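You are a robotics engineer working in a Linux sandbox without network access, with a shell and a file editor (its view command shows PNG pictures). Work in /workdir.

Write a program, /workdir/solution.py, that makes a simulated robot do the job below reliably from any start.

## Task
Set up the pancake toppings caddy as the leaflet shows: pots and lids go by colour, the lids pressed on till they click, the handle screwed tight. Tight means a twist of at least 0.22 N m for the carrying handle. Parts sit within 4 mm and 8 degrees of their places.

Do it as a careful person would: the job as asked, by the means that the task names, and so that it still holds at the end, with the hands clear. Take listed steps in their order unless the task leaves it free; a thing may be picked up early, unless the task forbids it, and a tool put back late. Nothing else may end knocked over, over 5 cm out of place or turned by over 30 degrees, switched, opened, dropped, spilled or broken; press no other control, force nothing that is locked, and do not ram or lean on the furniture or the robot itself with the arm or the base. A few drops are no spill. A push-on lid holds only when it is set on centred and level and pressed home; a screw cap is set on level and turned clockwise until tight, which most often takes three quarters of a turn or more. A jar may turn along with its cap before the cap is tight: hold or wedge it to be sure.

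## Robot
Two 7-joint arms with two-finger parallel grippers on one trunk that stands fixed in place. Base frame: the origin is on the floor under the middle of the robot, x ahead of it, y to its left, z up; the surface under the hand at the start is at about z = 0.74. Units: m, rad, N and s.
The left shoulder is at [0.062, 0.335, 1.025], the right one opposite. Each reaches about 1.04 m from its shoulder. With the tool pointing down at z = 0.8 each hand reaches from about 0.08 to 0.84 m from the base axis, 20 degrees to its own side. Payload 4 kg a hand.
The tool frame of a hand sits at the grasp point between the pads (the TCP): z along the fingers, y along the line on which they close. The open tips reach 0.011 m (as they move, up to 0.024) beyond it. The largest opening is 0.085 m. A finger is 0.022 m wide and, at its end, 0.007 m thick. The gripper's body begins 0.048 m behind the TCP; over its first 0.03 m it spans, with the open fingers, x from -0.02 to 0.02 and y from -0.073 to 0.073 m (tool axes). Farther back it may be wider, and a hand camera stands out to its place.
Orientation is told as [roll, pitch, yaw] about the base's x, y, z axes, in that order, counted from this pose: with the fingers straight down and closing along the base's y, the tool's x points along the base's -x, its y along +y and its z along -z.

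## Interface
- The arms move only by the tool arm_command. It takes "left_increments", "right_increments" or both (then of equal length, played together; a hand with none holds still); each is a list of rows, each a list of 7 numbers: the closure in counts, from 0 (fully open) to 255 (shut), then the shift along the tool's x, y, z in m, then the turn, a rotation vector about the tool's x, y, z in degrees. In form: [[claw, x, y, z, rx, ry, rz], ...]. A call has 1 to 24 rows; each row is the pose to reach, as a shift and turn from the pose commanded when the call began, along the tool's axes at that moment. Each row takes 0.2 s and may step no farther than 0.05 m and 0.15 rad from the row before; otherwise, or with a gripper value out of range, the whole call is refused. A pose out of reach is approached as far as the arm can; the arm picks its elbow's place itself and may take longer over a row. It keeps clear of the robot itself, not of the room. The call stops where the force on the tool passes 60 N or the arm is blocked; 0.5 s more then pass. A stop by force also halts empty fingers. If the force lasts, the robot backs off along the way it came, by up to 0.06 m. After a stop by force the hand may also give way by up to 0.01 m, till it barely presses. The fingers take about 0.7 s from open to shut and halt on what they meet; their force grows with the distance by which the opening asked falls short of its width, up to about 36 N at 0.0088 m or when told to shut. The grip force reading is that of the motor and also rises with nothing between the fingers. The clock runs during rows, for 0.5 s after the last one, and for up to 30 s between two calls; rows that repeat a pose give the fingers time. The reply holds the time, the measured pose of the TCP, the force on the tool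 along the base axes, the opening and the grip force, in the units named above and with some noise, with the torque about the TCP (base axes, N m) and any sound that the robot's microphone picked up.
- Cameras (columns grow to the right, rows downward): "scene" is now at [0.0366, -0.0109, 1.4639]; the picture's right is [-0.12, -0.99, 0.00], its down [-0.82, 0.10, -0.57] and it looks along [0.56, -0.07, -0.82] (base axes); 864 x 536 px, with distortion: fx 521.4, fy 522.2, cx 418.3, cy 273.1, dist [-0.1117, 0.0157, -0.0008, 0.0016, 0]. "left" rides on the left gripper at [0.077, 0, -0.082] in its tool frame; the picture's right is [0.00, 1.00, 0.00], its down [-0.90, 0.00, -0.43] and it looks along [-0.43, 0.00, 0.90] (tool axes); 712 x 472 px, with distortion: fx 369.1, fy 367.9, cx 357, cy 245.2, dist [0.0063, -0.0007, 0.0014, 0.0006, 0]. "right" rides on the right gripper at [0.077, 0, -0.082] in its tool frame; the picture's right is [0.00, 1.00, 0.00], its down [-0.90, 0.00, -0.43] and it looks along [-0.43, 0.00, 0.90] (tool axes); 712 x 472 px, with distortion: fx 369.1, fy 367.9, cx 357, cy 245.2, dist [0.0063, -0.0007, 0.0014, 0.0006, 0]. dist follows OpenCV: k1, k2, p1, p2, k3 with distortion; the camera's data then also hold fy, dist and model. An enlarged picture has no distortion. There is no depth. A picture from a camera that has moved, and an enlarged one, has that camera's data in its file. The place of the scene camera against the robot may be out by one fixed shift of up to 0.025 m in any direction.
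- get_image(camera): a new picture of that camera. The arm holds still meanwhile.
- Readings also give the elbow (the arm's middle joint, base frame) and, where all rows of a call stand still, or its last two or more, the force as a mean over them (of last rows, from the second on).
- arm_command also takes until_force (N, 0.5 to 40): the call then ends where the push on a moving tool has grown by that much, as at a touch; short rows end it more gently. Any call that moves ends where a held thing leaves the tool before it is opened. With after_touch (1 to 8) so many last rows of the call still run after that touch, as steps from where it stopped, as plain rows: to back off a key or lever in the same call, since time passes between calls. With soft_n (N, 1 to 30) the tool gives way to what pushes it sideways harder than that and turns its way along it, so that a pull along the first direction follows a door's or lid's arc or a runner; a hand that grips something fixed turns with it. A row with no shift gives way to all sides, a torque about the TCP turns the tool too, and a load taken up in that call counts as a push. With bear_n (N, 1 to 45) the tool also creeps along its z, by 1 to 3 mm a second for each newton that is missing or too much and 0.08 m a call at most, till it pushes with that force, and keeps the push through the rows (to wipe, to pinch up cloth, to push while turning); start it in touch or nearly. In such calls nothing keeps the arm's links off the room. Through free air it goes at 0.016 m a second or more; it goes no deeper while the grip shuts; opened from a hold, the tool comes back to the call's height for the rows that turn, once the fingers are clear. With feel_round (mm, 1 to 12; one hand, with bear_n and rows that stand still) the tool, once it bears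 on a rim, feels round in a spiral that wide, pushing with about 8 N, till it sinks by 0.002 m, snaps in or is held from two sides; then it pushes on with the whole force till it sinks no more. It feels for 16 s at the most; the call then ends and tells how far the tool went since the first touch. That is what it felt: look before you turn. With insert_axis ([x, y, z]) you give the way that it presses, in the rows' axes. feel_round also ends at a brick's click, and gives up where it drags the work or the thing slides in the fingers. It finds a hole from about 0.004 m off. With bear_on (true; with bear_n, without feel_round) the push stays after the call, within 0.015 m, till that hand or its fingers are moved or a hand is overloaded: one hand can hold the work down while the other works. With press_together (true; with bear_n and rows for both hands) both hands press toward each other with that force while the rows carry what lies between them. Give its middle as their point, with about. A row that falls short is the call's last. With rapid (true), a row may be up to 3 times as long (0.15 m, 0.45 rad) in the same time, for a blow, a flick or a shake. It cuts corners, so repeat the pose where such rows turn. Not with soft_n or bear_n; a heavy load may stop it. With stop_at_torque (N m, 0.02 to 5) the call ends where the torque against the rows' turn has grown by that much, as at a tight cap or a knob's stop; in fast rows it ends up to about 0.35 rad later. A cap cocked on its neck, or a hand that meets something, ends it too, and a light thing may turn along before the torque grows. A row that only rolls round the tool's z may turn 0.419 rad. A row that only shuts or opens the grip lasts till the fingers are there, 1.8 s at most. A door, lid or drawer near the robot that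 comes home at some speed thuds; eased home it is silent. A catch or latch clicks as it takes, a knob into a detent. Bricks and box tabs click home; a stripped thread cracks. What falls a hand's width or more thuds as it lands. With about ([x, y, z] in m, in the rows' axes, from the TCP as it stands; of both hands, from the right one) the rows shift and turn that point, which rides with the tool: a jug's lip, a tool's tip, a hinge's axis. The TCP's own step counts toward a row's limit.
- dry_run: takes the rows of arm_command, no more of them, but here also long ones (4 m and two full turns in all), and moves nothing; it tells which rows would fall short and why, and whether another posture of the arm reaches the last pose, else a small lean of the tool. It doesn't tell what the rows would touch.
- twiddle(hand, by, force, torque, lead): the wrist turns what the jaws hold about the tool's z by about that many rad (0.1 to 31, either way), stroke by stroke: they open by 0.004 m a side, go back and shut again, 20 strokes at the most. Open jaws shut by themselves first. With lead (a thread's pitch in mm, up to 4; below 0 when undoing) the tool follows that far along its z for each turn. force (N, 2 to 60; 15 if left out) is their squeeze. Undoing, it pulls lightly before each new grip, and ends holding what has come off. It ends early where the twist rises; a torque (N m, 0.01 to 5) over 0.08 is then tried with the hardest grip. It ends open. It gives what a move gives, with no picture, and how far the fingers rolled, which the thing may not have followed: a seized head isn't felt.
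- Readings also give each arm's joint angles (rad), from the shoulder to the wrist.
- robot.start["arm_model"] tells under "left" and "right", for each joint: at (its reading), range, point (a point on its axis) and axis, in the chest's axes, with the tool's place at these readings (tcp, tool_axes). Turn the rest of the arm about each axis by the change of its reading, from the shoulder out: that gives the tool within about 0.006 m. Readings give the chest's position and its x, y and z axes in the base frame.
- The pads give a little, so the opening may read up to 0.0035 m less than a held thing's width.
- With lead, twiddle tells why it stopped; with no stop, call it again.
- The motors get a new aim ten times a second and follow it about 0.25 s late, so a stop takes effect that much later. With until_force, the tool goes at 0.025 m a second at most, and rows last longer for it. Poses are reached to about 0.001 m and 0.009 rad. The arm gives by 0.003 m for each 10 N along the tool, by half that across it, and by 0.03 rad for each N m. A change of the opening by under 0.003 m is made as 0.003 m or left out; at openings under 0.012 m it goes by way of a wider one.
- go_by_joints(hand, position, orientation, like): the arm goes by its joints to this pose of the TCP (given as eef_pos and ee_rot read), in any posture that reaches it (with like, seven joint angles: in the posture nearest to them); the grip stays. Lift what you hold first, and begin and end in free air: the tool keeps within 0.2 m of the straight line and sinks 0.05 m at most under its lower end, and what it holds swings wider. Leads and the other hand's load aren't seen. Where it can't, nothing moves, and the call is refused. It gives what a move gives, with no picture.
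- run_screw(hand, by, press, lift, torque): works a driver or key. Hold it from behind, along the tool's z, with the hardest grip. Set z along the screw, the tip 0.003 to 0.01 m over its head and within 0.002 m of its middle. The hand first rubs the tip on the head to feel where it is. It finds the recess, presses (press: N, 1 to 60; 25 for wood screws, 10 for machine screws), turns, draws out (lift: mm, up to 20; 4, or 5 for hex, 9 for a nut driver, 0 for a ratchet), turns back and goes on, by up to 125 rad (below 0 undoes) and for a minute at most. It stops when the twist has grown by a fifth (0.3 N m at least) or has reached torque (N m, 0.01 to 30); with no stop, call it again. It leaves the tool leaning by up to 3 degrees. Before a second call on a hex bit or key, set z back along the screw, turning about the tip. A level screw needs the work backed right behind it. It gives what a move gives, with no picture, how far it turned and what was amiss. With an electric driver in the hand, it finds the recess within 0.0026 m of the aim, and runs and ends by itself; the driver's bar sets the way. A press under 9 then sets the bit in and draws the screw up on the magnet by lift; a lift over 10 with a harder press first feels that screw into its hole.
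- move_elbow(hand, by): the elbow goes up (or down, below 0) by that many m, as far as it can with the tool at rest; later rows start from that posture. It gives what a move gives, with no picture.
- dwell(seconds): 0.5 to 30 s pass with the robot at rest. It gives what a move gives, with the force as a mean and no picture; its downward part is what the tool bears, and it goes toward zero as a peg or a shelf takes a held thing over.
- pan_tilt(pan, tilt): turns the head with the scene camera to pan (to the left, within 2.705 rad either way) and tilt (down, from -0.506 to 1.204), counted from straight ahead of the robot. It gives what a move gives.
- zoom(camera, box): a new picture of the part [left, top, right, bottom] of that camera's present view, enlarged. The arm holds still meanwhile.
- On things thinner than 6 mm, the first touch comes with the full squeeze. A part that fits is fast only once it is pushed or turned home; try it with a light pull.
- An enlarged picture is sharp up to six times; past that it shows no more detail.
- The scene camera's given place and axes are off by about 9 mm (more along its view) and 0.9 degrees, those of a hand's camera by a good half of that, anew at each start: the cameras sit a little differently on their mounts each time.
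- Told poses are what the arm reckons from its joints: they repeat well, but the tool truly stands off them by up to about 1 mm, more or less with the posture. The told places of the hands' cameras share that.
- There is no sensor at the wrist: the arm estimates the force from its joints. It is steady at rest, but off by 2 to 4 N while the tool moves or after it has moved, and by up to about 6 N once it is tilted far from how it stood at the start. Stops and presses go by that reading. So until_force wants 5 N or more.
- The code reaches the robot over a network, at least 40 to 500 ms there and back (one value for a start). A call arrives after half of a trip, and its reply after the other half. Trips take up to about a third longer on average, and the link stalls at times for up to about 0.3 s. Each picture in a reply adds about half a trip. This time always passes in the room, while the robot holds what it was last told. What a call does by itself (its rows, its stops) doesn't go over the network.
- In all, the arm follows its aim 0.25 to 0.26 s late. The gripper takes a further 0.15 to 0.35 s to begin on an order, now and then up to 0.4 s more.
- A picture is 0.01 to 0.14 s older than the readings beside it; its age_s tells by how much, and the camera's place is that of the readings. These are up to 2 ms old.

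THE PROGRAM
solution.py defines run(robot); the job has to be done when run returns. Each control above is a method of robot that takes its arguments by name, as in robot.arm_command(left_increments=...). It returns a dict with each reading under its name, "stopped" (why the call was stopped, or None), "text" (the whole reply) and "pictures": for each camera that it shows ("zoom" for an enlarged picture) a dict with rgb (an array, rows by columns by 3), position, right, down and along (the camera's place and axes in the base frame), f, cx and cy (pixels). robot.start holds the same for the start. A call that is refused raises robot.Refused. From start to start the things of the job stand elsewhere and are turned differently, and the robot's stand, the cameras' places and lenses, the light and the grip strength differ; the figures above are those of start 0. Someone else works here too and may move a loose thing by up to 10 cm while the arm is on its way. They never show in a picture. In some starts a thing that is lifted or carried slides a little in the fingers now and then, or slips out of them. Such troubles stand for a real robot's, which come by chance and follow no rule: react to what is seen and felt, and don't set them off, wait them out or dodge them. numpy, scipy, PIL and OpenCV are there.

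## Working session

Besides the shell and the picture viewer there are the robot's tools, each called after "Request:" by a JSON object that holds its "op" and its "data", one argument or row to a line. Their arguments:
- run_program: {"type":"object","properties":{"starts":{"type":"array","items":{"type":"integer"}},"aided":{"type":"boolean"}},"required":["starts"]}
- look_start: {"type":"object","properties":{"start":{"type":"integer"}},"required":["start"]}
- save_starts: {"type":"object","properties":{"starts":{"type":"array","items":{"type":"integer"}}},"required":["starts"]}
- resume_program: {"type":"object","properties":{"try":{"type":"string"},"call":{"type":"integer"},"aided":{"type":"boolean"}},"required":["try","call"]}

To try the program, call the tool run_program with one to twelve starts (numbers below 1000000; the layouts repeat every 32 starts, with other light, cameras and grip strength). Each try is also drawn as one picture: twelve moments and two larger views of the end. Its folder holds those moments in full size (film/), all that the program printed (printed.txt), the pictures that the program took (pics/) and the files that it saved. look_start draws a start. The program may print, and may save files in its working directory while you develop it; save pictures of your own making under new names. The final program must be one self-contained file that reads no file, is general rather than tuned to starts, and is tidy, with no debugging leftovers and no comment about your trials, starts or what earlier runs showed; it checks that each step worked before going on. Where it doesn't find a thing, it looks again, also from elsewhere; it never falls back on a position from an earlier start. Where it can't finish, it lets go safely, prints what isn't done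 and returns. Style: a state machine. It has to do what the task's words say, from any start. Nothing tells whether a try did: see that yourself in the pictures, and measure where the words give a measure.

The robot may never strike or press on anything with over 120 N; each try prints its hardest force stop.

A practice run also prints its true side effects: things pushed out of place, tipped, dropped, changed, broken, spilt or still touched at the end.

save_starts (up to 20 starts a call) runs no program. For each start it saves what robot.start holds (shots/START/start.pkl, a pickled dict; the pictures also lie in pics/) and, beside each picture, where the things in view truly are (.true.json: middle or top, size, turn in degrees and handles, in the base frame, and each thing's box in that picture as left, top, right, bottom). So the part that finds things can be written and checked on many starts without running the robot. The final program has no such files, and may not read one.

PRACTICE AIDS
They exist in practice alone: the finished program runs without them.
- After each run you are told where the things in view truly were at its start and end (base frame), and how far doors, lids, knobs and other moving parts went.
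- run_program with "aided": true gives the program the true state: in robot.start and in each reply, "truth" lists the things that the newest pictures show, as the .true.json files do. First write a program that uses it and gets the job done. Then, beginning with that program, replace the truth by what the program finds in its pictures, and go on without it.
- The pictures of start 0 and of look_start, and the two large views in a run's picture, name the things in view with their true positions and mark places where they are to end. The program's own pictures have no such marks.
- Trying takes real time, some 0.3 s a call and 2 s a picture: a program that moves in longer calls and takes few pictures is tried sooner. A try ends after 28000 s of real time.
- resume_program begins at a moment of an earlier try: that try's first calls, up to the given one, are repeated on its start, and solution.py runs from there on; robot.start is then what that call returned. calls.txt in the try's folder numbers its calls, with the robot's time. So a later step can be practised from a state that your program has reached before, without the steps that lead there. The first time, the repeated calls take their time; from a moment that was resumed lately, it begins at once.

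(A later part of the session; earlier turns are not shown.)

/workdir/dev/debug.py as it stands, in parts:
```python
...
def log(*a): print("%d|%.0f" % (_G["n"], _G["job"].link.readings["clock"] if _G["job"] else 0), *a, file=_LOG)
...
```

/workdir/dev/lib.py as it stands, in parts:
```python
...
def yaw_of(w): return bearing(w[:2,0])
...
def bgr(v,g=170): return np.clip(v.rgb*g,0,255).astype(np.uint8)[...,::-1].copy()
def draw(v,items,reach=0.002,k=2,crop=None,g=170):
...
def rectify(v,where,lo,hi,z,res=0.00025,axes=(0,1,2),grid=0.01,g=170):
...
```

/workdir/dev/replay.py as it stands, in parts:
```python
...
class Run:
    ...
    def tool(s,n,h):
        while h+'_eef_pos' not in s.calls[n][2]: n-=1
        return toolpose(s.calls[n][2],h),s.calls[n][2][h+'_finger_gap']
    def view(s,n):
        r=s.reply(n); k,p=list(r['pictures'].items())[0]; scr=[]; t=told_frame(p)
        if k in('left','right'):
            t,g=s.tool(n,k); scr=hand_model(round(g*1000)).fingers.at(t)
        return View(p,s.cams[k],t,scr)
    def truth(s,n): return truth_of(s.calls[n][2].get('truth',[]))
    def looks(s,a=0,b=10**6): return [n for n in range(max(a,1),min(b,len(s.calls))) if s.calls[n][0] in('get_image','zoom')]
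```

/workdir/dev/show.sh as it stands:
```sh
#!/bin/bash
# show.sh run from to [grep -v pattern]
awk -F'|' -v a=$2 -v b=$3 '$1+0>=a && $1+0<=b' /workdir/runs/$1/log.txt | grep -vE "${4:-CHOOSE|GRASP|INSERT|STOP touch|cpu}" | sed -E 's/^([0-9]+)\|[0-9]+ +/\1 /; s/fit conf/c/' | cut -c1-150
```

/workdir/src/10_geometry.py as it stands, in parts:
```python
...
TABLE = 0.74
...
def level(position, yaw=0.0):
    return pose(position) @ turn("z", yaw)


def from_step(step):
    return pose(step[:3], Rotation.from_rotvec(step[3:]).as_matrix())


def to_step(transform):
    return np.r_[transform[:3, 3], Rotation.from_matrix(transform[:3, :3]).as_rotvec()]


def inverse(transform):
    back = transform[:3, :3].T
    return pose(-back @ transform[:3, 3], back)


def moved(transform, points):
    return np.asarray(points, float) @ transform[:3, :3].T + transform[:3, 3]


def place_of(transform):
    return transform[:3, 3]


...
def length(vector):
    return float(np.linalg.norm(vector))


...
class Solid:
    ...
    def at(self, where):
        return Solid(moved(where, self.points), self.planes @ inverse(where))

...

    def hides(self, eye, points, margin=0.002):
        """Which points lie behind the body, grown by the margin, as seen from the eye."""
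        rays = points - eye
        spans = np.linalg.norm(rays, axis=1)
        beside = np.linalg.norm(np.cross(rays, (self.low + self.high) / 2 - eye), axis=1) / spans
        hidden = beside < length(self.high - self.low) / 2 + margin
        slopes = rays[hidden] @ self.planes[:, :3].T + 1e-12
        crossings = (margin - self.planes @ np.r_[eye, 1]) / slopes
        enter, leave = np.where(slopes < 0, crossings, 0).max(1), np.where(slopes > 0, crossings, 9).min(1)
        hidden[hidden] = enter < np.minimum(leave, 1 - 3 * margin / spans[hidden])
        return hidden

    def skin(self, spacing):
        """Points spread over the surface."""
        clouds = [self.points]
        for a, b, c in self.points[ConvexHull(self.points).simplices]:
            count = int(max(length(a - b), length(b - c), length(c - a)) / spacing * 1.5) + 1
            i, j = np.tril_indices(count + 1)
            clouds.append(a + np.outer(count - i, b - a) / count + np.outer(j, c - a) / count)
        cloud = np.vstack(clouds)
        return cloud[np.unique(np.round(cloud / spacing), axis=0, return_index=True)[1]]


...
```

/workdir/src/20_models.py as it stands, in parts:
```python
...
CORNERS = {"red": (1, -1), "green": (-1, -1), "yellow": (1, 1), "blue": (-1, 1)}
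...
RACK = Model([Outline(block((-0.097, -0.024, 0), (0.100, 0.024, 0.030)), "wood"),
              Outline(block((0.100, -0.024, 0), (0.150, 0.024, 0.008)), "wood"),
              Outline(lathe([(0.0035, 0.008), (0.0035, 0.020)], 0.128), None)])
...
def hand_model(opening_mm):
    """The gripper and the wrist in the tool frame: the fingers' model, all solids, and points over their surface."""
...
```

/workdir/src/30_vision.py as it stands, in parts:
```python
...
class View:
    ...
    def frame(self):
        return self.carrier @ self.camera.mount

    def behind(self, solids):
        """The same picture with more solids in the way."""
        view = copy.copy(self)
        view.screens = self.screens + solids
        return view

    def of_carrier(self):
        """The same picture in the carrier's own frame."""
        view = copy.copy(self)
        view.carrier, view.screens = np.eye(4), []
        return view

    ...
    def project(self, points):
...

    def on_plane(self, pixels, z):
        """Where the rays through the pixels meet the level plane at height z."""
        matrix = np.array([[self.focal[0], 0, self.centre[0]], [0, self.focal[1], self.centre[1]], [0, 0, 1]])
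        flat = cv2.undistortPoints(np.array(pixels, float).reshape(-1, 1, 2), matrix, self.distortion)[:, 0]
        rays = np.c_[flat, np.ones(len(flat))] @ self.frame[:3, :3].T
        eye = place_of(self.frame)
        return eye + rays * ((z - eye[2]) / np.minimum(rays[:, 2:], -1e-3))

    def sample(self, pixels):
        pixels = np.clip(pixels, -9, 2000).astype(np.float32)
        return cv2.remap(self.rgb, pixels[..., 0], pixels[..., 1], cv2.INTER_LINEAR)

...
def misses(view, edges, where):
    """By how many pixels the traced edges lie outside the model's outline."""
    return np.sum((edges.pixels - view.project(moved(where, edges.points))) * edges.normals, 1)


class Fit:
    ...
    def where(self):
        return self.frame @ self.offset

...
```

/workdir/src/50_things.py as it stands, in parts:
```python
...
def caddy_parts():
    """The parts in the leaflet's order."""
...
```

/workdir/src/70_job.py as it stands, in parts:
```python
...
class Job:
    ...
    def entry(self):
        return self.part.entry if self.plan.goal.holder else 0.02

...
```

View /workdir/runs/014_start1/film.png

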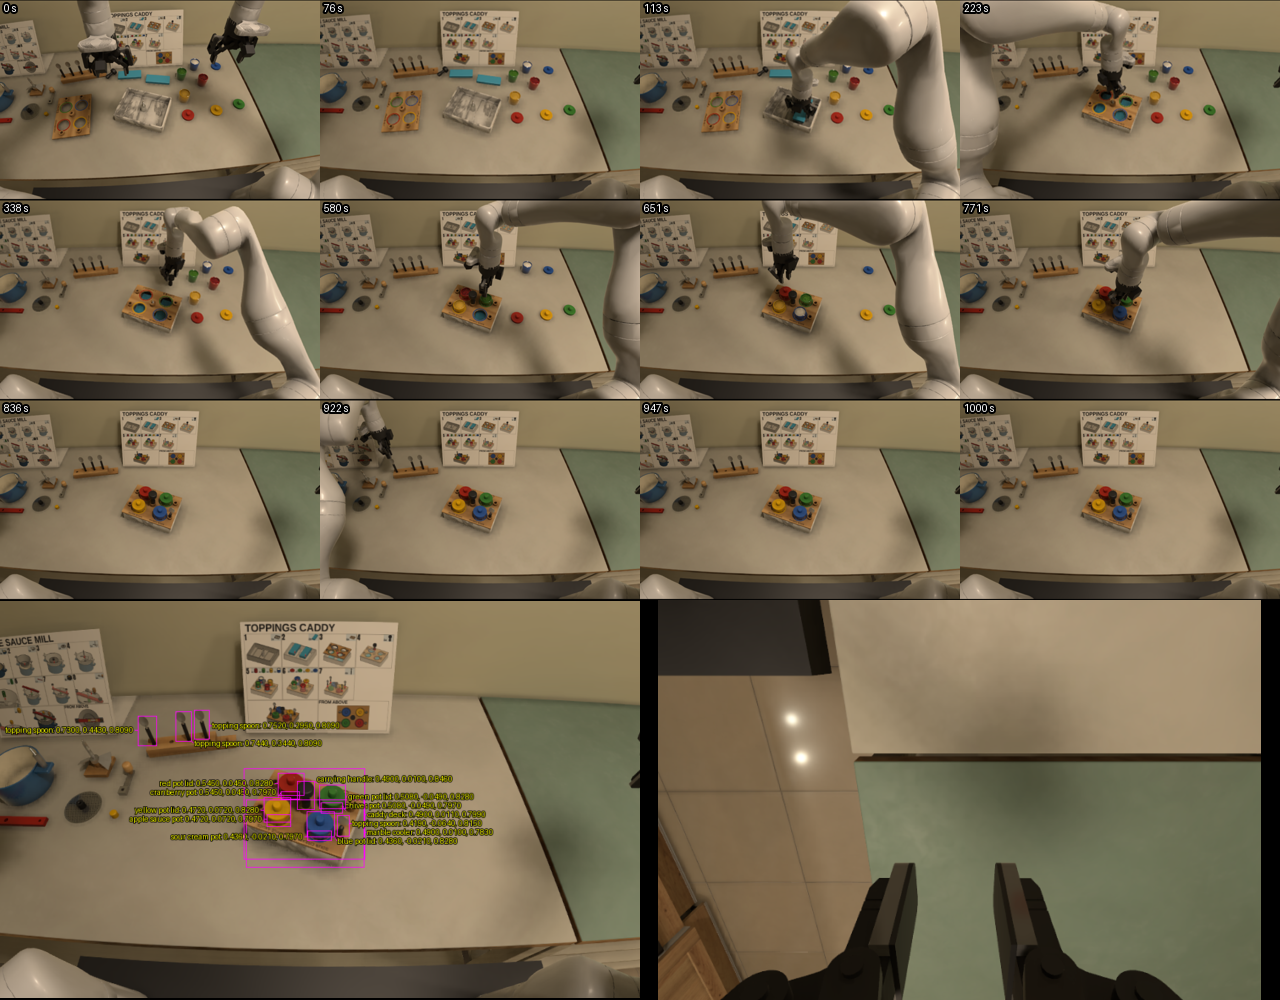

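```bash
cd /workdir && cat > dev/t34.py <<'E'
exec(open('/workdir/dev/replay.py').read())
R=Run('014_start1')
ims=[]
for n in (445,472,452,527):
    v=R.view(n); T=R.truth(n); sp=T['topping spoon']
    sp=[w for w in sp if w[0,3]>0.6]
    print(n,[np.round(place_of(w)*1000,1) for w in sp],np.degrees(yaw_of(sp[0])))
T=R.truth(R.looks()[0]); sp=T['topping spoon']; r=sp[0].copy(); r[:3,3]=np.mean([place_of(w) for w in sp],0); r[2,3]=TABLE
print(r)
for n in (445,472,452,527):
    v=R.view(n)
    ims.append(draw(v,[(RACK.outlines,r)],k=1,reach=0.003))
cv2.imwrite('/tmp/a.png',np.vstack([np.hstack(ims[:2]),np.hstack(ims[2:])]))
E
python3 dev/t34.py
```

```text
445 [array([730., 443., 748.]), array([737., 394., 748.]), array([745., 344., 748.]), array([752., 295., 748.])] -81.0
472 [array([737., 394., 748.]), array([745., 344., 748.]), array([752., 295., 748.])] -81.0
452 [array([730., 443., 748.]), array([737., 394., 748.]), array([745., 344., 748.]), array([752., 295., 748.])] -81.0
527 [array([728., 443., 748.]), array([744., 344., 748.]), array([752., 295., 748.])] -81.0
[[ 0.1564  0.9877  0.      0.741 ]
 [-0.9877  0.1564  0.      0.369 ]
 [ 0.      0.      1.      0.74  ]
 [ 0.      0.      0.      1.    ]]
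```

View /tmp/a.png

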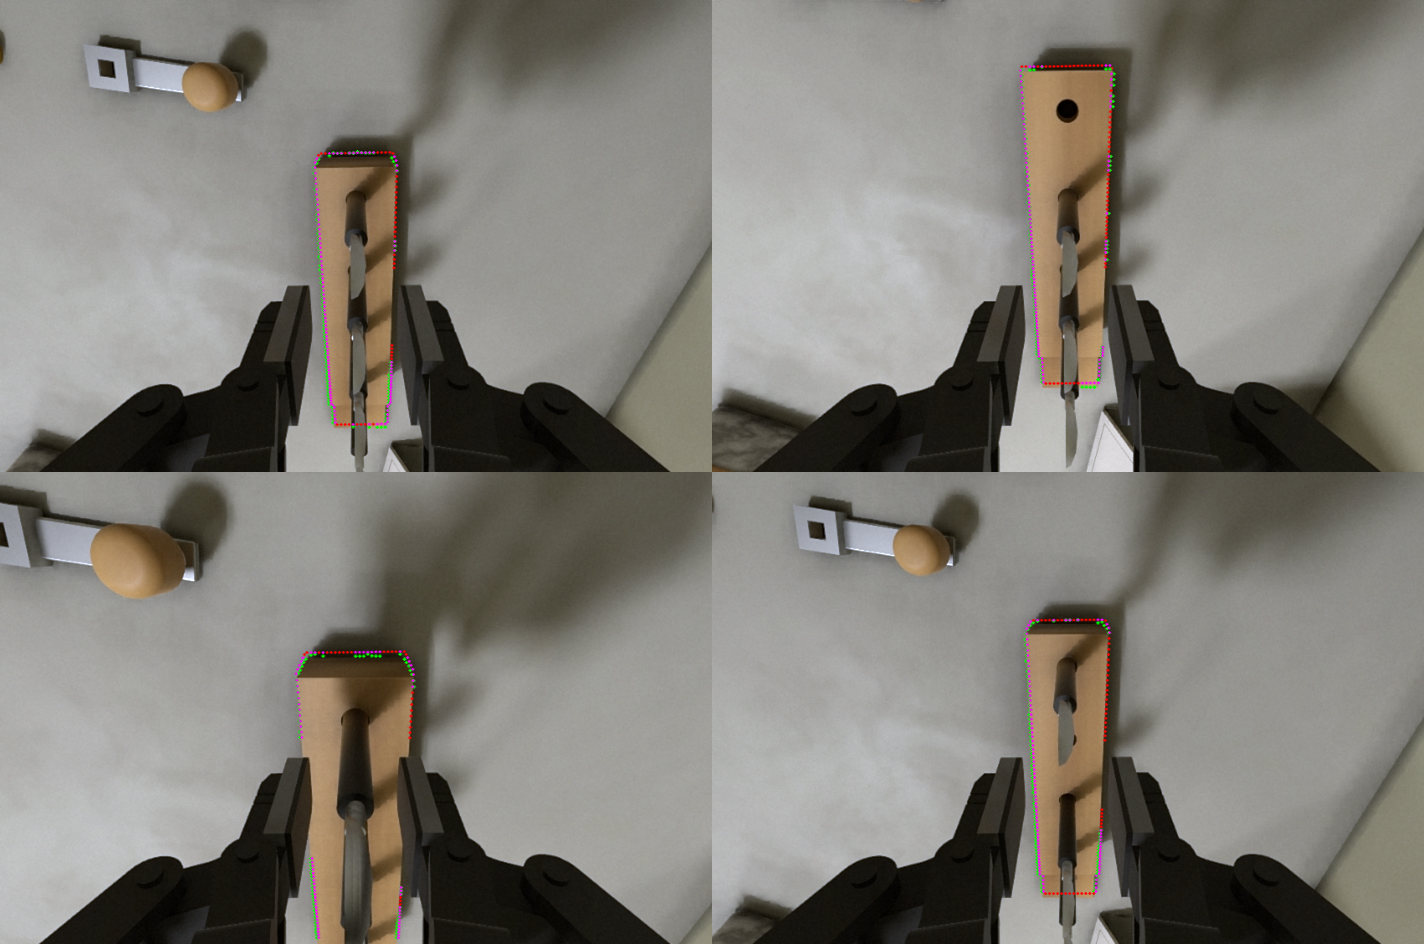

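```bash
cd /workdir && grep -hE "inhand|SLID|CARRY" runs/014_start10/log.txt | cut -c1-100 | awk '/pot/{p=1} p' | head -40; echo; grep -hE "inhand|SLID|CARRY" runs/014_start6/log.txt | cut -c1-100 | awk '/lid/{p=1} p' | head -30
```

```text
234|494 CARRY yellow pot held (0.9 0.0 0.6)0.0d gap 51.7
236|498   inhand 0.69/120 (8.8 -0.0 -5.5)4.3d
236|498   SLID (8.8 -0.0 -5.5)4.3d
238|500   inhand 0.48/106 (-6.8 -0.0 4.3)3.2d
256|560 CARRY yellow pot held (-0.0 0.0 -0.0)0.0d gap 51.7
258|562   inhand 0.76/121 (-4.1 -0.0 1.1)3.8d
258|562   SLID (-4.1 -0.0 1.2)3.8d
260|564   inhand 0.73/121 (-0.8 -0.0 0.5)0.5d
287|613   inhand 0.85/113 (1.0 0.0 -0.6)2.6d
288|615 CARRY red pot held (-0.7 0.0 0.4)0.0d gap 51.7
290|618   inhand 0.90/111 (0.6 0.0 -0.2)1.1d
312|647   inhand 0.80/113 (1.0 0.0 -0.3)2.6d
313|649 CARRY green pot held (-0.3 0.0 0.3)0.0d gap 51.7
315|653   inhand 0.73/108 (-1.0 0.0 1.0)0.6d
315|653   SLID (-1.0 0.0 1.0)0.6d
317|655   inhand 0.88/105 (-4.7 -0.0 3.2)2.3d
317|655   SLID (-4.7 -0.0 3.2)2.3d
319|656   inhand 0.89/105 (-3.7 0.0 2.4)2.0d
319|656   SLID (-3.8 0.0 2.3)2.0d
337|710 CARRY green pot held (-0.0 0.0 -0.0)0.0d gap 51.7
339|711   inhand 0.82/103 (-1.3 0.0 0.6)0.1d
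357|768 CARRY green pot held (-0.0 0.0 -0.0)0.0d gap 51.1
359|772   inhand 0.75/105 (9.7 0.0 -6.6)6.7d
359|772   SLID (9.7 0.0 -6.5)6.7d
361|774   inhand 0.79/102 (0.9 0.0 -0.6)0.5d
383|800   inhand 0.81/113 (1.0 -0.0 -0.5)2.5d
384|801 CARRY green pot held (-0.5 0.0 -0.1)0.0d gap 51.7

297|567 CARRY yellow lid held (-0.4 0.0 0.1)0.0d gap 20.0
299|572   inhand 0.66/73 (-0.8 -0.0 7.0)3.2d
299|572   SLID (-0.7 -0.0 7.0)3.2d
301|573   inhand 0.51/77 (1.3 -0.0 -7.5)1.9d
326|605   inhand 0.97/79 (0.6 0.0 -1.0)0.5d
327|607 CARRY green lid held (0.6 0.0 0.0)0.0d gap 20.0
329|611   inhand 0.58/79 (0.2 0.0 0.4)1.8d
356|642   inhand 1.00/78 (0.6 0.0 -0.6)0.3d
357|643 CARRY red lid held (0.3 0.0 0.0)0.0d gap 19.6
359|646   inhand 0.95/79 (0.3 -0.0 -0.6)0.5d
401|702   inhand 1.00/70 (0.6 -0.0 -0.9)0.2d
402|704 CARRY blue lid held (0.9 0.0 -0.1)0.0d gap 20.0
405|711   inhand 1.00/72 (0.1 -0.0 -0.1)0.6d
429|746   inhand 1.00/78 (1.2 0.0 -1.7)1.5d
430|748 CARRY blue lid held (0.4 0.0 0.2)0.0d gap 19.6
432|751   inhand 0.56/78 (0.3 0.0 -0.5)0.5d
434|753 CARRY blue lid held (0.0 0.0 0.0)0.0d gap 19.6
436|757   inhand 1.00/78 (0.1 0.0 0.1)0.1d
458|781   inhand 0.97/75 (1.4 0.0 -4.3)8.6d
459|783 CARRY blue lid held (-0.5 0.0 0.1)0.0d gap 20.0
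461|786   inhand 0.53/72 (0.8 0.0 -1.2)1.2d
463|788 CARRY blue lid held (0.0 0.0 0.0)0.0d gap 20.0
465|790   inhand 0.55/71 (0.8 0.0 -1.3)1.4d
467|792 CARRY blue lid held (0.0 0.0 0.0)0.0d gap 20.0
469|795   inhand 0.99/69 (0.7 0.0 -1.1)1.4d
469|795   SLID (0.8 0.0 -1.1)1.4d
491|819   inhand 0.96/78 (1.3 -0.0 -4.8)8.4d
492|821 CARRY blue lid held (-0.1 0.0 0.4)0.0d gap 20.0
494|824   inhand 0.57/72 (0.6 -0.0 -1.0)1.2d
496|826 CARRY blue lid held (0.0 0.0 0.0)0.0d gap 20.0
```

```bash
cd /workdir && cat > dev/t35.py <<'E'
exec(open('/workdir/dev/replay.py').read())
ims=[]
for run,ns in (('014_start10',(233,236,312,317)),('014_start6',(296,299,429,432))):
    R=Run(run)
    for n in ns:
        n=min(R.looks(),key=lambda m:abs(m-n)); ims.append(bgr(R.view(n))[60:440,150:560])
cv2.imwrite('/tmp/a.png',np.vstack([np.hstack(ims[:4]),np.hstack(ims[4:])]))
E
python3 dev/t35.py
```

```text
(no output)
```

View /tmp/a.png

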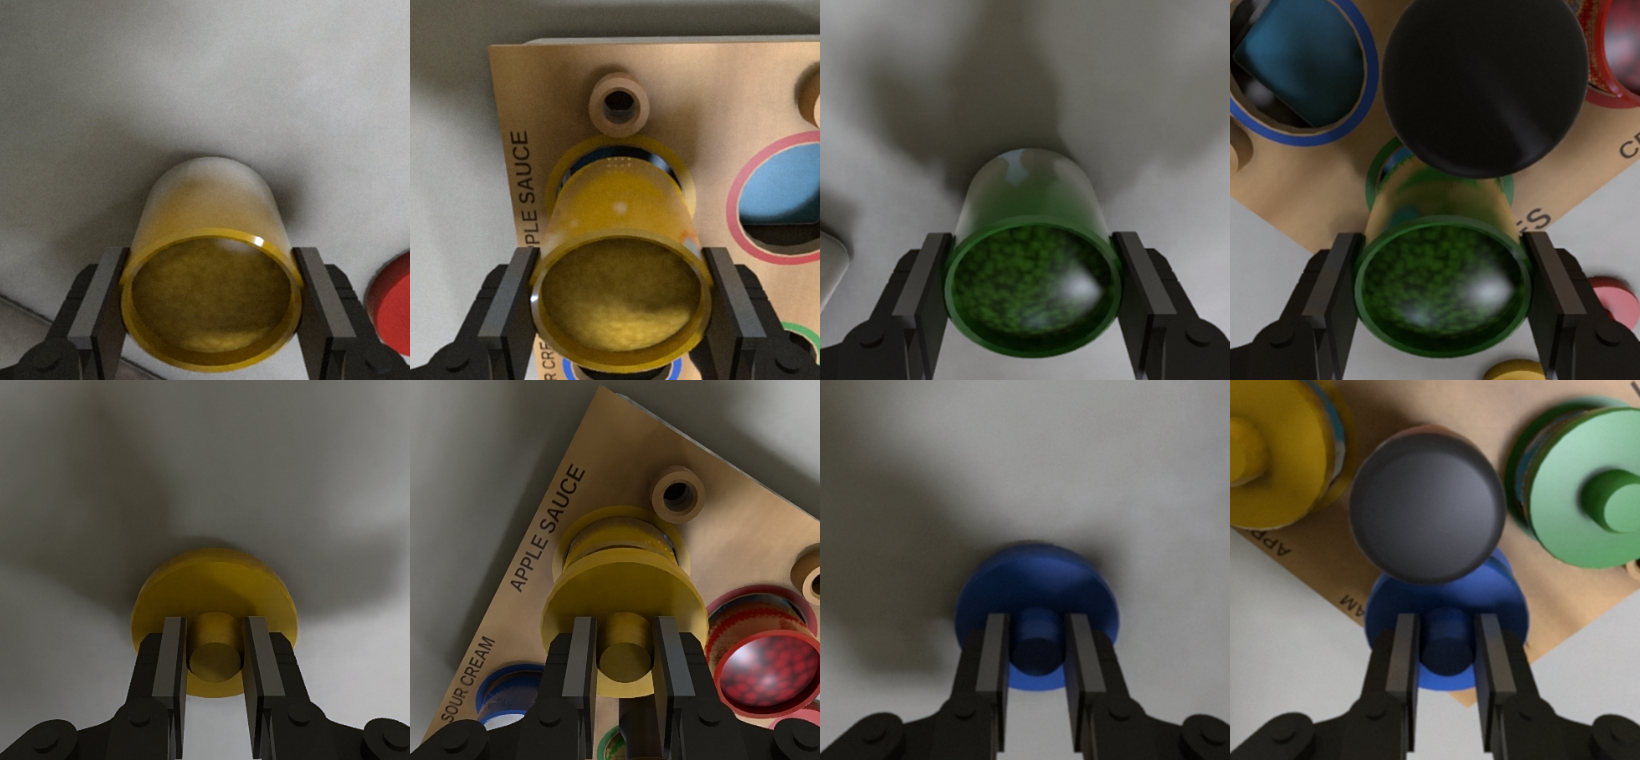

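```bash
cd /workdir && python3 - <<'E'
import re
p='src/10_geometry.py'; s=open(p).read()
old=s[s.index('    def hides(self, eye, points'):s.index('    def skin(self, spacing)')]
new='''    def entry(self, eye, rays, margin):
        """How far each unit ray from the eye goes till it enters the body, grown by the margin; inf if it misses."""
        beside = np.linalg.norm(np.cross(rays, (self.low + self.high) / 2 - eye), axis=1)
        near = beside < length(self.high - self.low) / 2 + margin
        slopes = rays[near] @ self.planes[:, :3].T + 1e-12
        crossings = (margin - self.planes @ np.r_[eye, 1]) / slopes
        enter, leave = np.where(slopes < 0, crossings, 0).max(1), np.where(slopes > 0, crossings, 9).min(1)
        depths = np.full(len(rays), np.inf)
        depths[near] = np.where(enter < leave, enter, np.inf)
        return depths

    def hides(self, eye, points, margin=0.002):
        """Which points lie behind the body, grown by the margin, as seen from the eye."""
        spans = np.linalg.norm(points - eye, axis=1)
        return self.entry(eye, (points - eye) / spans[:, None], margin) < spans - 3 * margin

'''
open(p,'w').write(s.replace(old,new))
p='src/30_vision.py'; s=open(p).read()
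old=s[s.index('    def on_plane(self, pixels, z)'):s.index('    def sample(self, pixels)')]
new='''    def rays(self, pixels):
        matrix = np.array([[self.focal[0], 0, self.centre[0]], [0, self.focal[1], self.centre[1]], [0, 0, 1]])
        flat = cv2.undistortPoints(np.array(pixels, float).reshape(-1, 1, 2), matrix, self.distortion)[:, 0]
        rays = np.c_[flat, np.ones(len(flat))] @ self.frame[:3, :3].T
        return rays / np.linalg.norm(rays, axis=1, keepdims=True)

    def on_plane(self, pixels, z):
        """Where the rays through the pixels meet the level plane at height z."""
        eye, rays = place_of(self.frame), self.rays(pixels)
        return eye + rays * ((z - eye[2]) / np.minimum(rays[:, 2:], -1e-3))

'''
s=s.replace(old,new)
s=s.rstrip('\n')+'''


def sharp_edges(view):
    """A mask of the picture's thin edges, and the direction of each pixel's gradient (0 to pi)."""
    smooth = cv2.GaussianBlur(np.log(view.rgb + 0.12), (0, 0), 1.2)
    slopes = np.stack([cv2.Sobel(smooth, -1, 1, 0), cv2.Sobel(smooth, -1, 0, 1)])
    strongest = np.sum(slopes ** 2, axis=0).argmax(-1)[None, ..., None]
    across, down = np.take_along_axis(slopes, strongest, -1)[..., 0]
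    mask = cv2.Canny((across * 1000).astype(np.int16), (down * 1000).astype(np.int16), 90, 180, L2gradient=True)
    return mask > 0, np.arctan2(down, across) % np.pi


class Portrait:
    """The edges that a held part shows to the hand's camera, as points on the part in the tool's frame."""

    SECTORS = 12

    def __init__(self, view, solids):
        mask, directions = sharp_edges(view)
        eye, rays = place_of(view.frame), view.rays(np.argwhere(mask)[:, ::-1])
        depths = np.min([solid.entry(eye, rays, 0.0008) for solid in solids], axis=0)
        keep = depths + 0.004 < np.min([screen.entry(eye, rays, 0.0015) for screen in view.screens], axis=0)
        keep = np.flatnonzero(keep)[::keep.sum() // 500 + 1]
        self.points = eye + rays[keep] * depths[keep, None]
        self.sectors = (directions[mask][keep] / np.pi * self.SECTORS).astype(int) % self.SECTORS

    def slide(self, view, spins):
        """The slide between the pads that best explains a new view: (motion, its score, the score of no slide)."""
        mask, directions = sharp_edges(view)
        distances = np.stack([
            cv2.distanceTransform(np.uint8(~mask | (np.cos(2 * directions - (2 * k + 1) * np.pi / self.SECTORS) < 0.75)),
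                                  cv2.DIST_L2, 5) for k in range(self.SECTORS)])

        def scores(motion, trials, blur):
            points = moved(motion, self.points)
            pixels = view.project(points)
            rates = [(view.project(moved(from_step(nudge), points)) - pixels) * 1e4 for nudge in np.eye(6) * 1e-4]
            shifted = np.float32(pixels + 0.5) + np.tensordot(np.float32(trials), np.float32(rates), 1)
            x, y = np.moveaxis(np.clip(shifted, 0, view.size - 1).astype(np.int16), -1, 0)
            return np.exp(-0.5 * (distances / blur) ** 2)[self.sectors, y, x].mean(1)

        def grid(step, counts):
            swing = step / np.sqrt(np.mean(np.sum(self.points ** 2, 1)))
            counts = np.minimum(counts, [99, 99, 99, 99, 0.3 / swing, 0.15 / swing * spins]).astype(int)
            return np.array(list(itertools.product(*[np.arange(-n, n + 1) for n in counts]))) * np.repeat([step, swing], 3)

        def polished(motion):
            for step in (0.0006, 0.0003):
                trials = grid(step, [3, 0, 3, 0, 3, 3])
                motion = from_step(trials[np.argmax(scores(motion, trials, 1.0) - 5 * abs(trials[:, :3]).sum(1))]) @ motion
            return motion, scores(motion, np.zeros((1, 6)), 1.0)[0]

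        coarse = grid(0.0015, [6, 0, 7, 0, 6, 4]) + (0, 0, 0.003, 0, 0, 0)
        starts = coarse[np.argsort(-scores(np.eye(4), coarse, 2.5))[:6]]
        motion, score = max((polished(from_step(start)) for start in [np.zeros(6), *starts]), key=lambda item: item[1])
        return motion, score, scores(np.eye(4), np.zeros((1, 6)), 1.0)[0]
'''
open(p,'w').write(s)
E
cat > dev/t36.py <<'E'
exec(open('/workdir/dev/replay.py').read())
import time
TN={"deck": "caddy deck", "ice pack": "ice pack", "spoon": "topping spoon", "red pot": "cranberry pot","green pot": "chives pot", "yellow pot": "apple sauce pot", "blue pot": "sour cream pot",'handle':'carrying handle', **{c + " lid": c + " pot lid" for c in CORNERS}}
P={p.name:p for p in caddy_parts()}
def pairs(name):
    R=Run(name); base=None
    for l in R.log.split('\n'):
        m=re.match(r'(\d+)\|\d+ GRASP (.*)',l)
        if m: part=m[2].strip(); base=None
        m=re.match(r'(\d+)\|\d+ +inhand',l)
        if m:
            if base is None: base=int(m[1])
            else: yield R,part,base,int(m[1])
def true_pose(R,n,part):
    h=R.calls[n][1]['camera']; t,g=R.tool(n,h); ts=[x for x in R.calls[n][2].get('truth',[]) if x['name']==TN[part]]
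    if not ts: return None
    x=min(ts,key=lambda x:length(np.array(x['centre'])-place_of(t)))
    return t,g,x
def hview(R,n):
    h=R.calls[n][1]['camera']; t,g=R.tool(n,h); return R.view(n).of_carrier().behind(hand_model(round(g*1000)).fingers.solids)
if __name__=='__main__':
  for name in sys.argv[1:]:
    last=None
    for R,part,a,b in pairs(name):
        ta,tb=true_pose(R,a,part),true_pose(R,b,part)
        if not ta or not tb or a==last or ta[2].get('tilt',0)>20: continue
        last=a
        t,g,x=ta; held=inverse(t)@level(x['centre'][:2]+[x['foot_top_z'][0]],np.radians(x['yaw']))
        t0=time.time(); po=Portrait(hview(R,a),P[part].model.at(held)); mo,s,s0=po.slide(hview(R,b),part in('deck','spoon'))
        ca,cb=moved(inverse(ta[0]),ta[2]['centre']),moved(inverse(tb[0]),tb[2]['centre'])
        print('%s %-10s %d %d n%d  %.2f %.2f'%(name[4:],part,a,b,len(po.points),s,s0),np.round((moved(mo,ca)-ca)[[0,2]]*1000,1),np.round(np.degrees(to_step(mo)[4:]),1),'T',np.round((cb-ca)*1000,1),'%.1fs'%(time.time()-t0))
E
python3 dev/t36.py 014_start10 014_start6 014_start4 014_start1
```

```text
start10 ice pack   54 57 n440  0.31 0.29 [0.  0.1] [0.4 0. ] T [-0.9 -0.6  0.2] 0.3s
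start10 ice pack   85 88 n487  0.51 0.50 [-0.1 -0.2] [0.3 0. ] T [-0.1 -0.7 -0.1] 0.3s
start10 deck       115 118 n495  0.29 0.13 [-0.1  0.3] [ 0.4 -6.4] T [-0.3  0.4  1.3] 1.0s
start10 yellow pot 233 236 n493  0.32 0.32 [-0.  0.] [-0.7  0. ] T [ 0.3 -0.7 -0.5] 0.3s
start10 red pot    287 290 n455  0.49 0.49 [0. 0.] [0. 0.] T [-0.2 -0.   0.1] 0.2s
start10 green pot  312 315 n462  0.63 0.63 [0. 0.] [0. 0.] T [0.3 0.2 0.1] 0.2s
start6 ice pack   53 56 n413  0.47 0.47 [0. 0.] [0. 0.] T [-0.1  0.6  0.6] 0.3s
start6 ice pack   84 87 n456  0.61 0.58 [-0.4 -0.2] [0.3 0. ] T [ 0.6 -0.2  0.9] 0.2s
start6 deck       115 118 n498  0.52 0.52 [0. 0.] [0. 0.] T [-0.9 -0.5 -0.7] 0.9s
start6 red pot    201 204 n452  0.45 0.45 [ 0.6 -0.3] [0.6 0. ] T [ 0.2 -0.5 -0.3] 0.2s
start6 yellow pot 228 231 n463  0.41 0.41 [0. 0.] [0. 0.] T [0.1 0.5 0.1] 0.3s
start6 green pot  250 253 n483  0.67 0.67 [0. 0.] [0. 0.] T [0.3 0.3 0.6] 0.3s
start6 blue pot   271 274 n453  0.48 0.48 [0. 0.] [0. 0.] T [-0.1 -0.5  0.2] 0.2s
start6 yellow lid 296 299 n416  0.48 0.47 [ 0.4 -0.6] [-0.5  0. ] T [ 0.3 -0.7 -1.5] 0.3s
start6 green lid  326 329 n483  0.61 0.61 [0. 0.] [0. 0.] T [-0.8  0.3  0.3] 0.2s
start6 red lid    356 359 n425  0.52 0.51 [ 0.4 -0.6] [0. 0.] T [-0.4 -0.1  0. ] 0.2s
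start6 blue lid   401 405 n496  0.60 0.55 [-0.8  0.9] [-1.  0.] T [0.2 0.2 0.1] 0.2s
start6 blue lid   429 432 n388  0.32 0.32 [0. 0.] [0. 0.] T [-0.2  0.1  0.7] 0.2s
start6 blue lid   458 461 n414  0.42 0.41 [ 0.5 -0.6] [0.5 0. ] T [ 0.   0.6 -0.1] 0.2s
start6 blue lid   491 494 n428  0.40 0.40 [0. 0.] [0. 0.] T [-0.2  0.5 -0.1] 0.2s
start6 blue lid   524 527 n441  0.42 0.42 [0. 0.] [0. 0.] T [ 0.1  0.4 -0.3] 0.3s
start4 ice pack   53 56 n467  0.36 0.36 [-0.3  0. ] [0. 0.] T [-0.8  0.   0.7] 0.2s
start4 ice pack   83 86 n452  0.33 0.21 [0.2 2. ] [3. 0.] T [-0.4  0.1  3.6] 0.3s
start4 deck       115 118 n500  0.50 0.50 [0. 0.] [0. 0.] T [-0.5 -0.2  0.1] 0.9s
start4 handle     213 216 n448  0.40 0.40 [ 0.3 -0.5] [-0.7  0. ] T [-0.3  0.2 -0.3] 0.3s
start4 yellow pot 242 245 n472  0.42 0.41 [ 0.6 -0.3] [0.7 0. ] T [-0.6  0.3 -0.2] 0.3s
start4 red pot    267 270 n477  0.49 0.49 [ 0.6 -0.3] [0.6 0. ] T [-0.1  0.3  0.2] 0.3s
start4 green pot  290 293 n472  0.50 0.50 [0. 0.] [0. 0.] T [-0.1  0.2  0.4] 0.3s
start4 blue pot   315 319 n488  0.45 0.43 [-0.6  0.3] [-0.5  0. ] T [0.6 0.2 0.3] 0.3s
start4 red lid    345 348 n430  0.40 0.39 [-0.3  0.2] [-0.5  0. ] T [-0.2  0.4 -0. ] 0.2s
start4 yellow lid 370 373 n412  0.40 0.40 [ 0.4 -0.6] [-0.5  0. ] T [-0.1  0.3 -0. ] 0.3s
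start4 green lid  398 401 n424  0.40 0.21 [0.3 6.6] [1.1 0. ] T [ 0.  -0.   7.7] 0.2s
start1 ice pack   54 57 n476  0.26 0.23 [-9.8  0.3] [1.4 0. ] T [-0.9 -0.   1. ] 0.3s
start1 ice pack   85 88 n413  0.45 0.44 [-9.3 -0.2] [0.3 0. ] T [0.7 0.4 0.7] 0.3s
start1 deck       116 119 n495  0.45 0.45 [0. 0.] [0. 0.] T [ 0.4 -0.6  0.1] 0.9s
start1 yellow pot 223 226 n478  0.32 0.31 [ 0.3 -0. ] [0.7 0. ] T [-0.   0.2  0.3] 0.2s
start1 red pot    256 259 n478  0.34 0.34 [0. 0.] [0. 0.] T [ 0.1 -0.4  0. ] 0.3s
start1 green pot  283 286 n478  0.37 0.37 [0. 0.] [0. 0.] T [-0.2  1.   0.1] 0.3s
start1 blue pot   308 311 n481  0.35 0.35 [0. 0.] [0. 0.] T [-0.6 -0.3 -0.3] 0.3s
start1 red lid    333 336 n471  0.35 0.35 [0. 0.] [0. 0.] T [-0.3  0.6 -0.8] 0.3s
start1 yellow lid 362 365 n486  0.32 0.30 [ 0.8 -0.9] [-1.1  0. ] T [0.8 0.2 0.2] 0.3s
start1 green lid  392 395 n455  0.33 0.31 [-5.1  5. ] [-0.5  0. ] T [-0.1  0.1 -0.1] 0.3s
start1 blue lid   422 425 n462  0.35 0.34 [ 0.  -0.3] [0.5 0. ] T [ 0.1  0.3 -0.2] 0.3s
start1 spoon      454 458 n447  0.41 0.39 [ 1.3 -2.6] [-1.9  1. ] T [-0.  -0.5  0.3] 0.7s
start1 spoon      504 508 n469  0.38 0.33 [-0.1  0.6] [ 0.5 -1. ] T [-0.1 -2.  -0.3] 0.5s
start1 spoon      551 555 n436  0.42 0.36 [-0.1  0.6] [ 0.5 -0.5] T [ 0.2 -0.5  0.1] 0.7s
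```

```bash
cd /workdir && dev/show.sh 014_start4 396 410 xxx | head -30; dev/show.sh 014_start4 140 215 | head -60; cat > /tmp/q.py <<'E'
exec(open('/workdir/dev/replay.py').read())
R=Run('014_start4')
for n in range(397,408):
    c,k,r=R.calls[n]
    h='right' if 'right_increments' in k or k.get('camera')=='right' else 'left'
    t=[x for x in r.get('truth',[]) if x['name']=='green pot lid']
    print(n,c,r.get('clock'),r.get(h+'_eef_pos'),r.get(h+'_finger_gap'),r.get(h+'_grip_force'),r.get('stopped'),[(x['centre'],x.get('tilt')) for x in t],len(k.get(h+'_increments',[])))
E
python3 /tmp/q.py
```

```text
396 c green lid 1.00/73 (0.2 0.0 0.0)2.1d T(-0.2 0.1 0.0)
396 c green lid 0.97/154 (-0.1 -0.0 0.0)0.8d T(-0.3 0.1 0.0)
398 inhand 1.00/73 (0.9 -0.0 -1.0)1.1d
399 CARRY green lid held (-0.2 0.0 -0.2)0.0d gap 19.6
401 inhand 0.38/80 (7.0 0.0 -0.8)0.2d
401 hold T(-0.2 -0.4 7.7)
401 c deck 0.99/212 (-0.0 0.1 -0.0)0.0d T(-1.0 0.4 -0.5)-0.1d
406 INSERT green lid 
407 arm_command STOP touch  
409 lean sank 0.2 h 8.8
410 arm_command     [0.0016, -0.0014, 0.0001] chest
145 c handle 0.77/124 (-0.4 -0.7 1.4)1.6d 
145 c handle 0.76/211 (-0.0 0.0 0.0)1.2d 
147 inhand 0.66/98 (0.1 0.0 -0.9)0.8d
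148 CARRY handle held (1.3 0.0 -1.7)0.0d gap 35.5
151 inhand 0.81/109 (0.8 0.0 -4.0)2.0d
151 SLID (0.8 0.0 -4.0)2.0d
151 hold 
153 inhand 0.68/132 (1.9 -0.0 -8.2)3.4d
153 SLID (1.8 -0.0 -8.2)3.4d
153 hold 
155 inhand 0.65/133 (-0.0 -0.0 0.3)0.0d
155 hold 
163 lean sank 0.5 h 10.4
166 lean sank 0.2 h 9.7
169 lean sank 0.1 h 9.7
169 TROUBLE it stopped 10 mm above its place
169 RECOVER handle 
170 CARRY handle held (0.0 0.0 0.0)0.0d gap 35.5
172 inhand 0.66/128 (-3.7 -0.0 3.0)3.6d
172 SLID (-3.8 -0.0 3.0)3.6d
172 hold 
180 lean sank 0.2 h 9.3
183 lean sank 0.0 h 9.4
186 lean sank 0.0 h 9.4
186 TROUBLE it stopped 9 mm above its place
186 RECOVER handle 
187 CARRY handle held (0.0 -0.0 0.0)0.0d gap 35.5
189 inhand 0.73/90 (-6.1 0.0 12.5)0.1d
189 SLID (-6.1 0.0 12.5)0.1d
189 hold 
191 inhand 0.88/90 (-0.5 0.0 0.6)0.2d
191 hold 
199 lean sank 0.0 h -0.5
199 RELEASE handle at (-0.8 -1.2 -0.5)0.5d F[ 0.5  0.3 -0.7]
202 APPROACH handle left cost 0.0 w36 yaw 150 lean 0 final True from (390.0 160.0 772.0) to (384.6 -168.7 813.5)
204 c handle 0.86/63 (-1.6 -2.0 -0.0)0.9d 
211 c handle 0.93/103 (0.5 -0.5 -0.0)5.4d 
211 c handle 0.89/166 (-0.3 0.1 -0.0)1.3d 
213 inhand 0.93/76 (-0.3 0.0 0.5)0.2d
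214 CARRY handle held (0.4 0.0 -0.8)0.0d gap 35.5
397 arm_command 668.8 [0.5328, -0.5681, 0.7757] 0.0196 27.6 None [([0.533, -0.568, 0.752], 0)] 2
398 get_image None None None None None [([0.533, -0.568, 0.752], 0)] 0
399 arm_command 670.5 [0.5332, -0.5682, 0.8007] 0.0196 27.8 None [([0.533, -0.568, 0.777], 0)] 4
400 arm_command 674.6 [0.3788, -0.2333, 0.8724] 0.0196 27.0 None [([0.379, -0.233, 0.841], 0)] 17
401 get_image None None None None None [([0.379, -0.233, 0.841], 0)] 0
402 arm_command 676.1 [0.3806, -0.2325, 0.8738] 0.0196 26.6 None [([0.381, -0.233, 0.843], 0)] 3
403 arm_command 677.0 [0.3806, -0.2338, 0.8737] 0.0196 27.3 None [([0.381, -0.234, 0.843], 0)] 1
404 arm_command 677.8 [0.3809, -0.2327, 0.8734] 0.0196 26.5 None [([0.381, -0.233, 0.843], 0)] 1
405 arm_command 678.6 [0.3806, -0.2325, 0.8745] 0.0196 26.9 None [([0.381, -0.233, 0.844], 0)] 1
406 arm_command 679.5 [0.3805, -0.2326, 0.8734] 0.0196 26.6 None [([0.381, -0.233, 0.842], 0)] 1
407 arm_command 681.2 [0.3807, -0.2327, 0.8604] 0.0192 26.7 stopped in row 5 (right hand): the force on the tool changed by as much as was asked; the commanded pose now lies on the row's line, as far along as the tool got [([0.381, -0.233, 0.829], 0)] 8
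```

```bash
cd /workdir && cat > dev/t37.py <<'E'
exec(open('/workdir/dev/replay.py').read())
R=Run('014_start1')
T=R.truth(R.looks()[0]); sp=T['topping spoon']; r=sp[0].copy(); r[:3,3]=np.mean([place_of(w) for w in sp],0); r[2,3]=TABLE
print([np.round(moved(inverse(r),place_of(w))*1000,1) for w in sp])
ims=[]
for n in (472,527,452):
    v=R.view(n)
    ims.append(rectify(v,r,(-0.11,-0.035),(0.16,0.035),0.030,res=0.0002,g=200))
ims.append(rectify(R.view(472),r,(-0.11,-0.035),(0.16,0.035),0.008,res=0.0002,g=200))
cv2.imwrite('/tmp/a.png',np.vstack(ims))
E
python3 dev/t37.py
```

```text
[array([-74.8,   0.7,   8. ]), array([-25.3,  -0. ,   8. ]), array([25.3,  0. ,  8. ]), array([74.8, -0.7,  8. ])]
```

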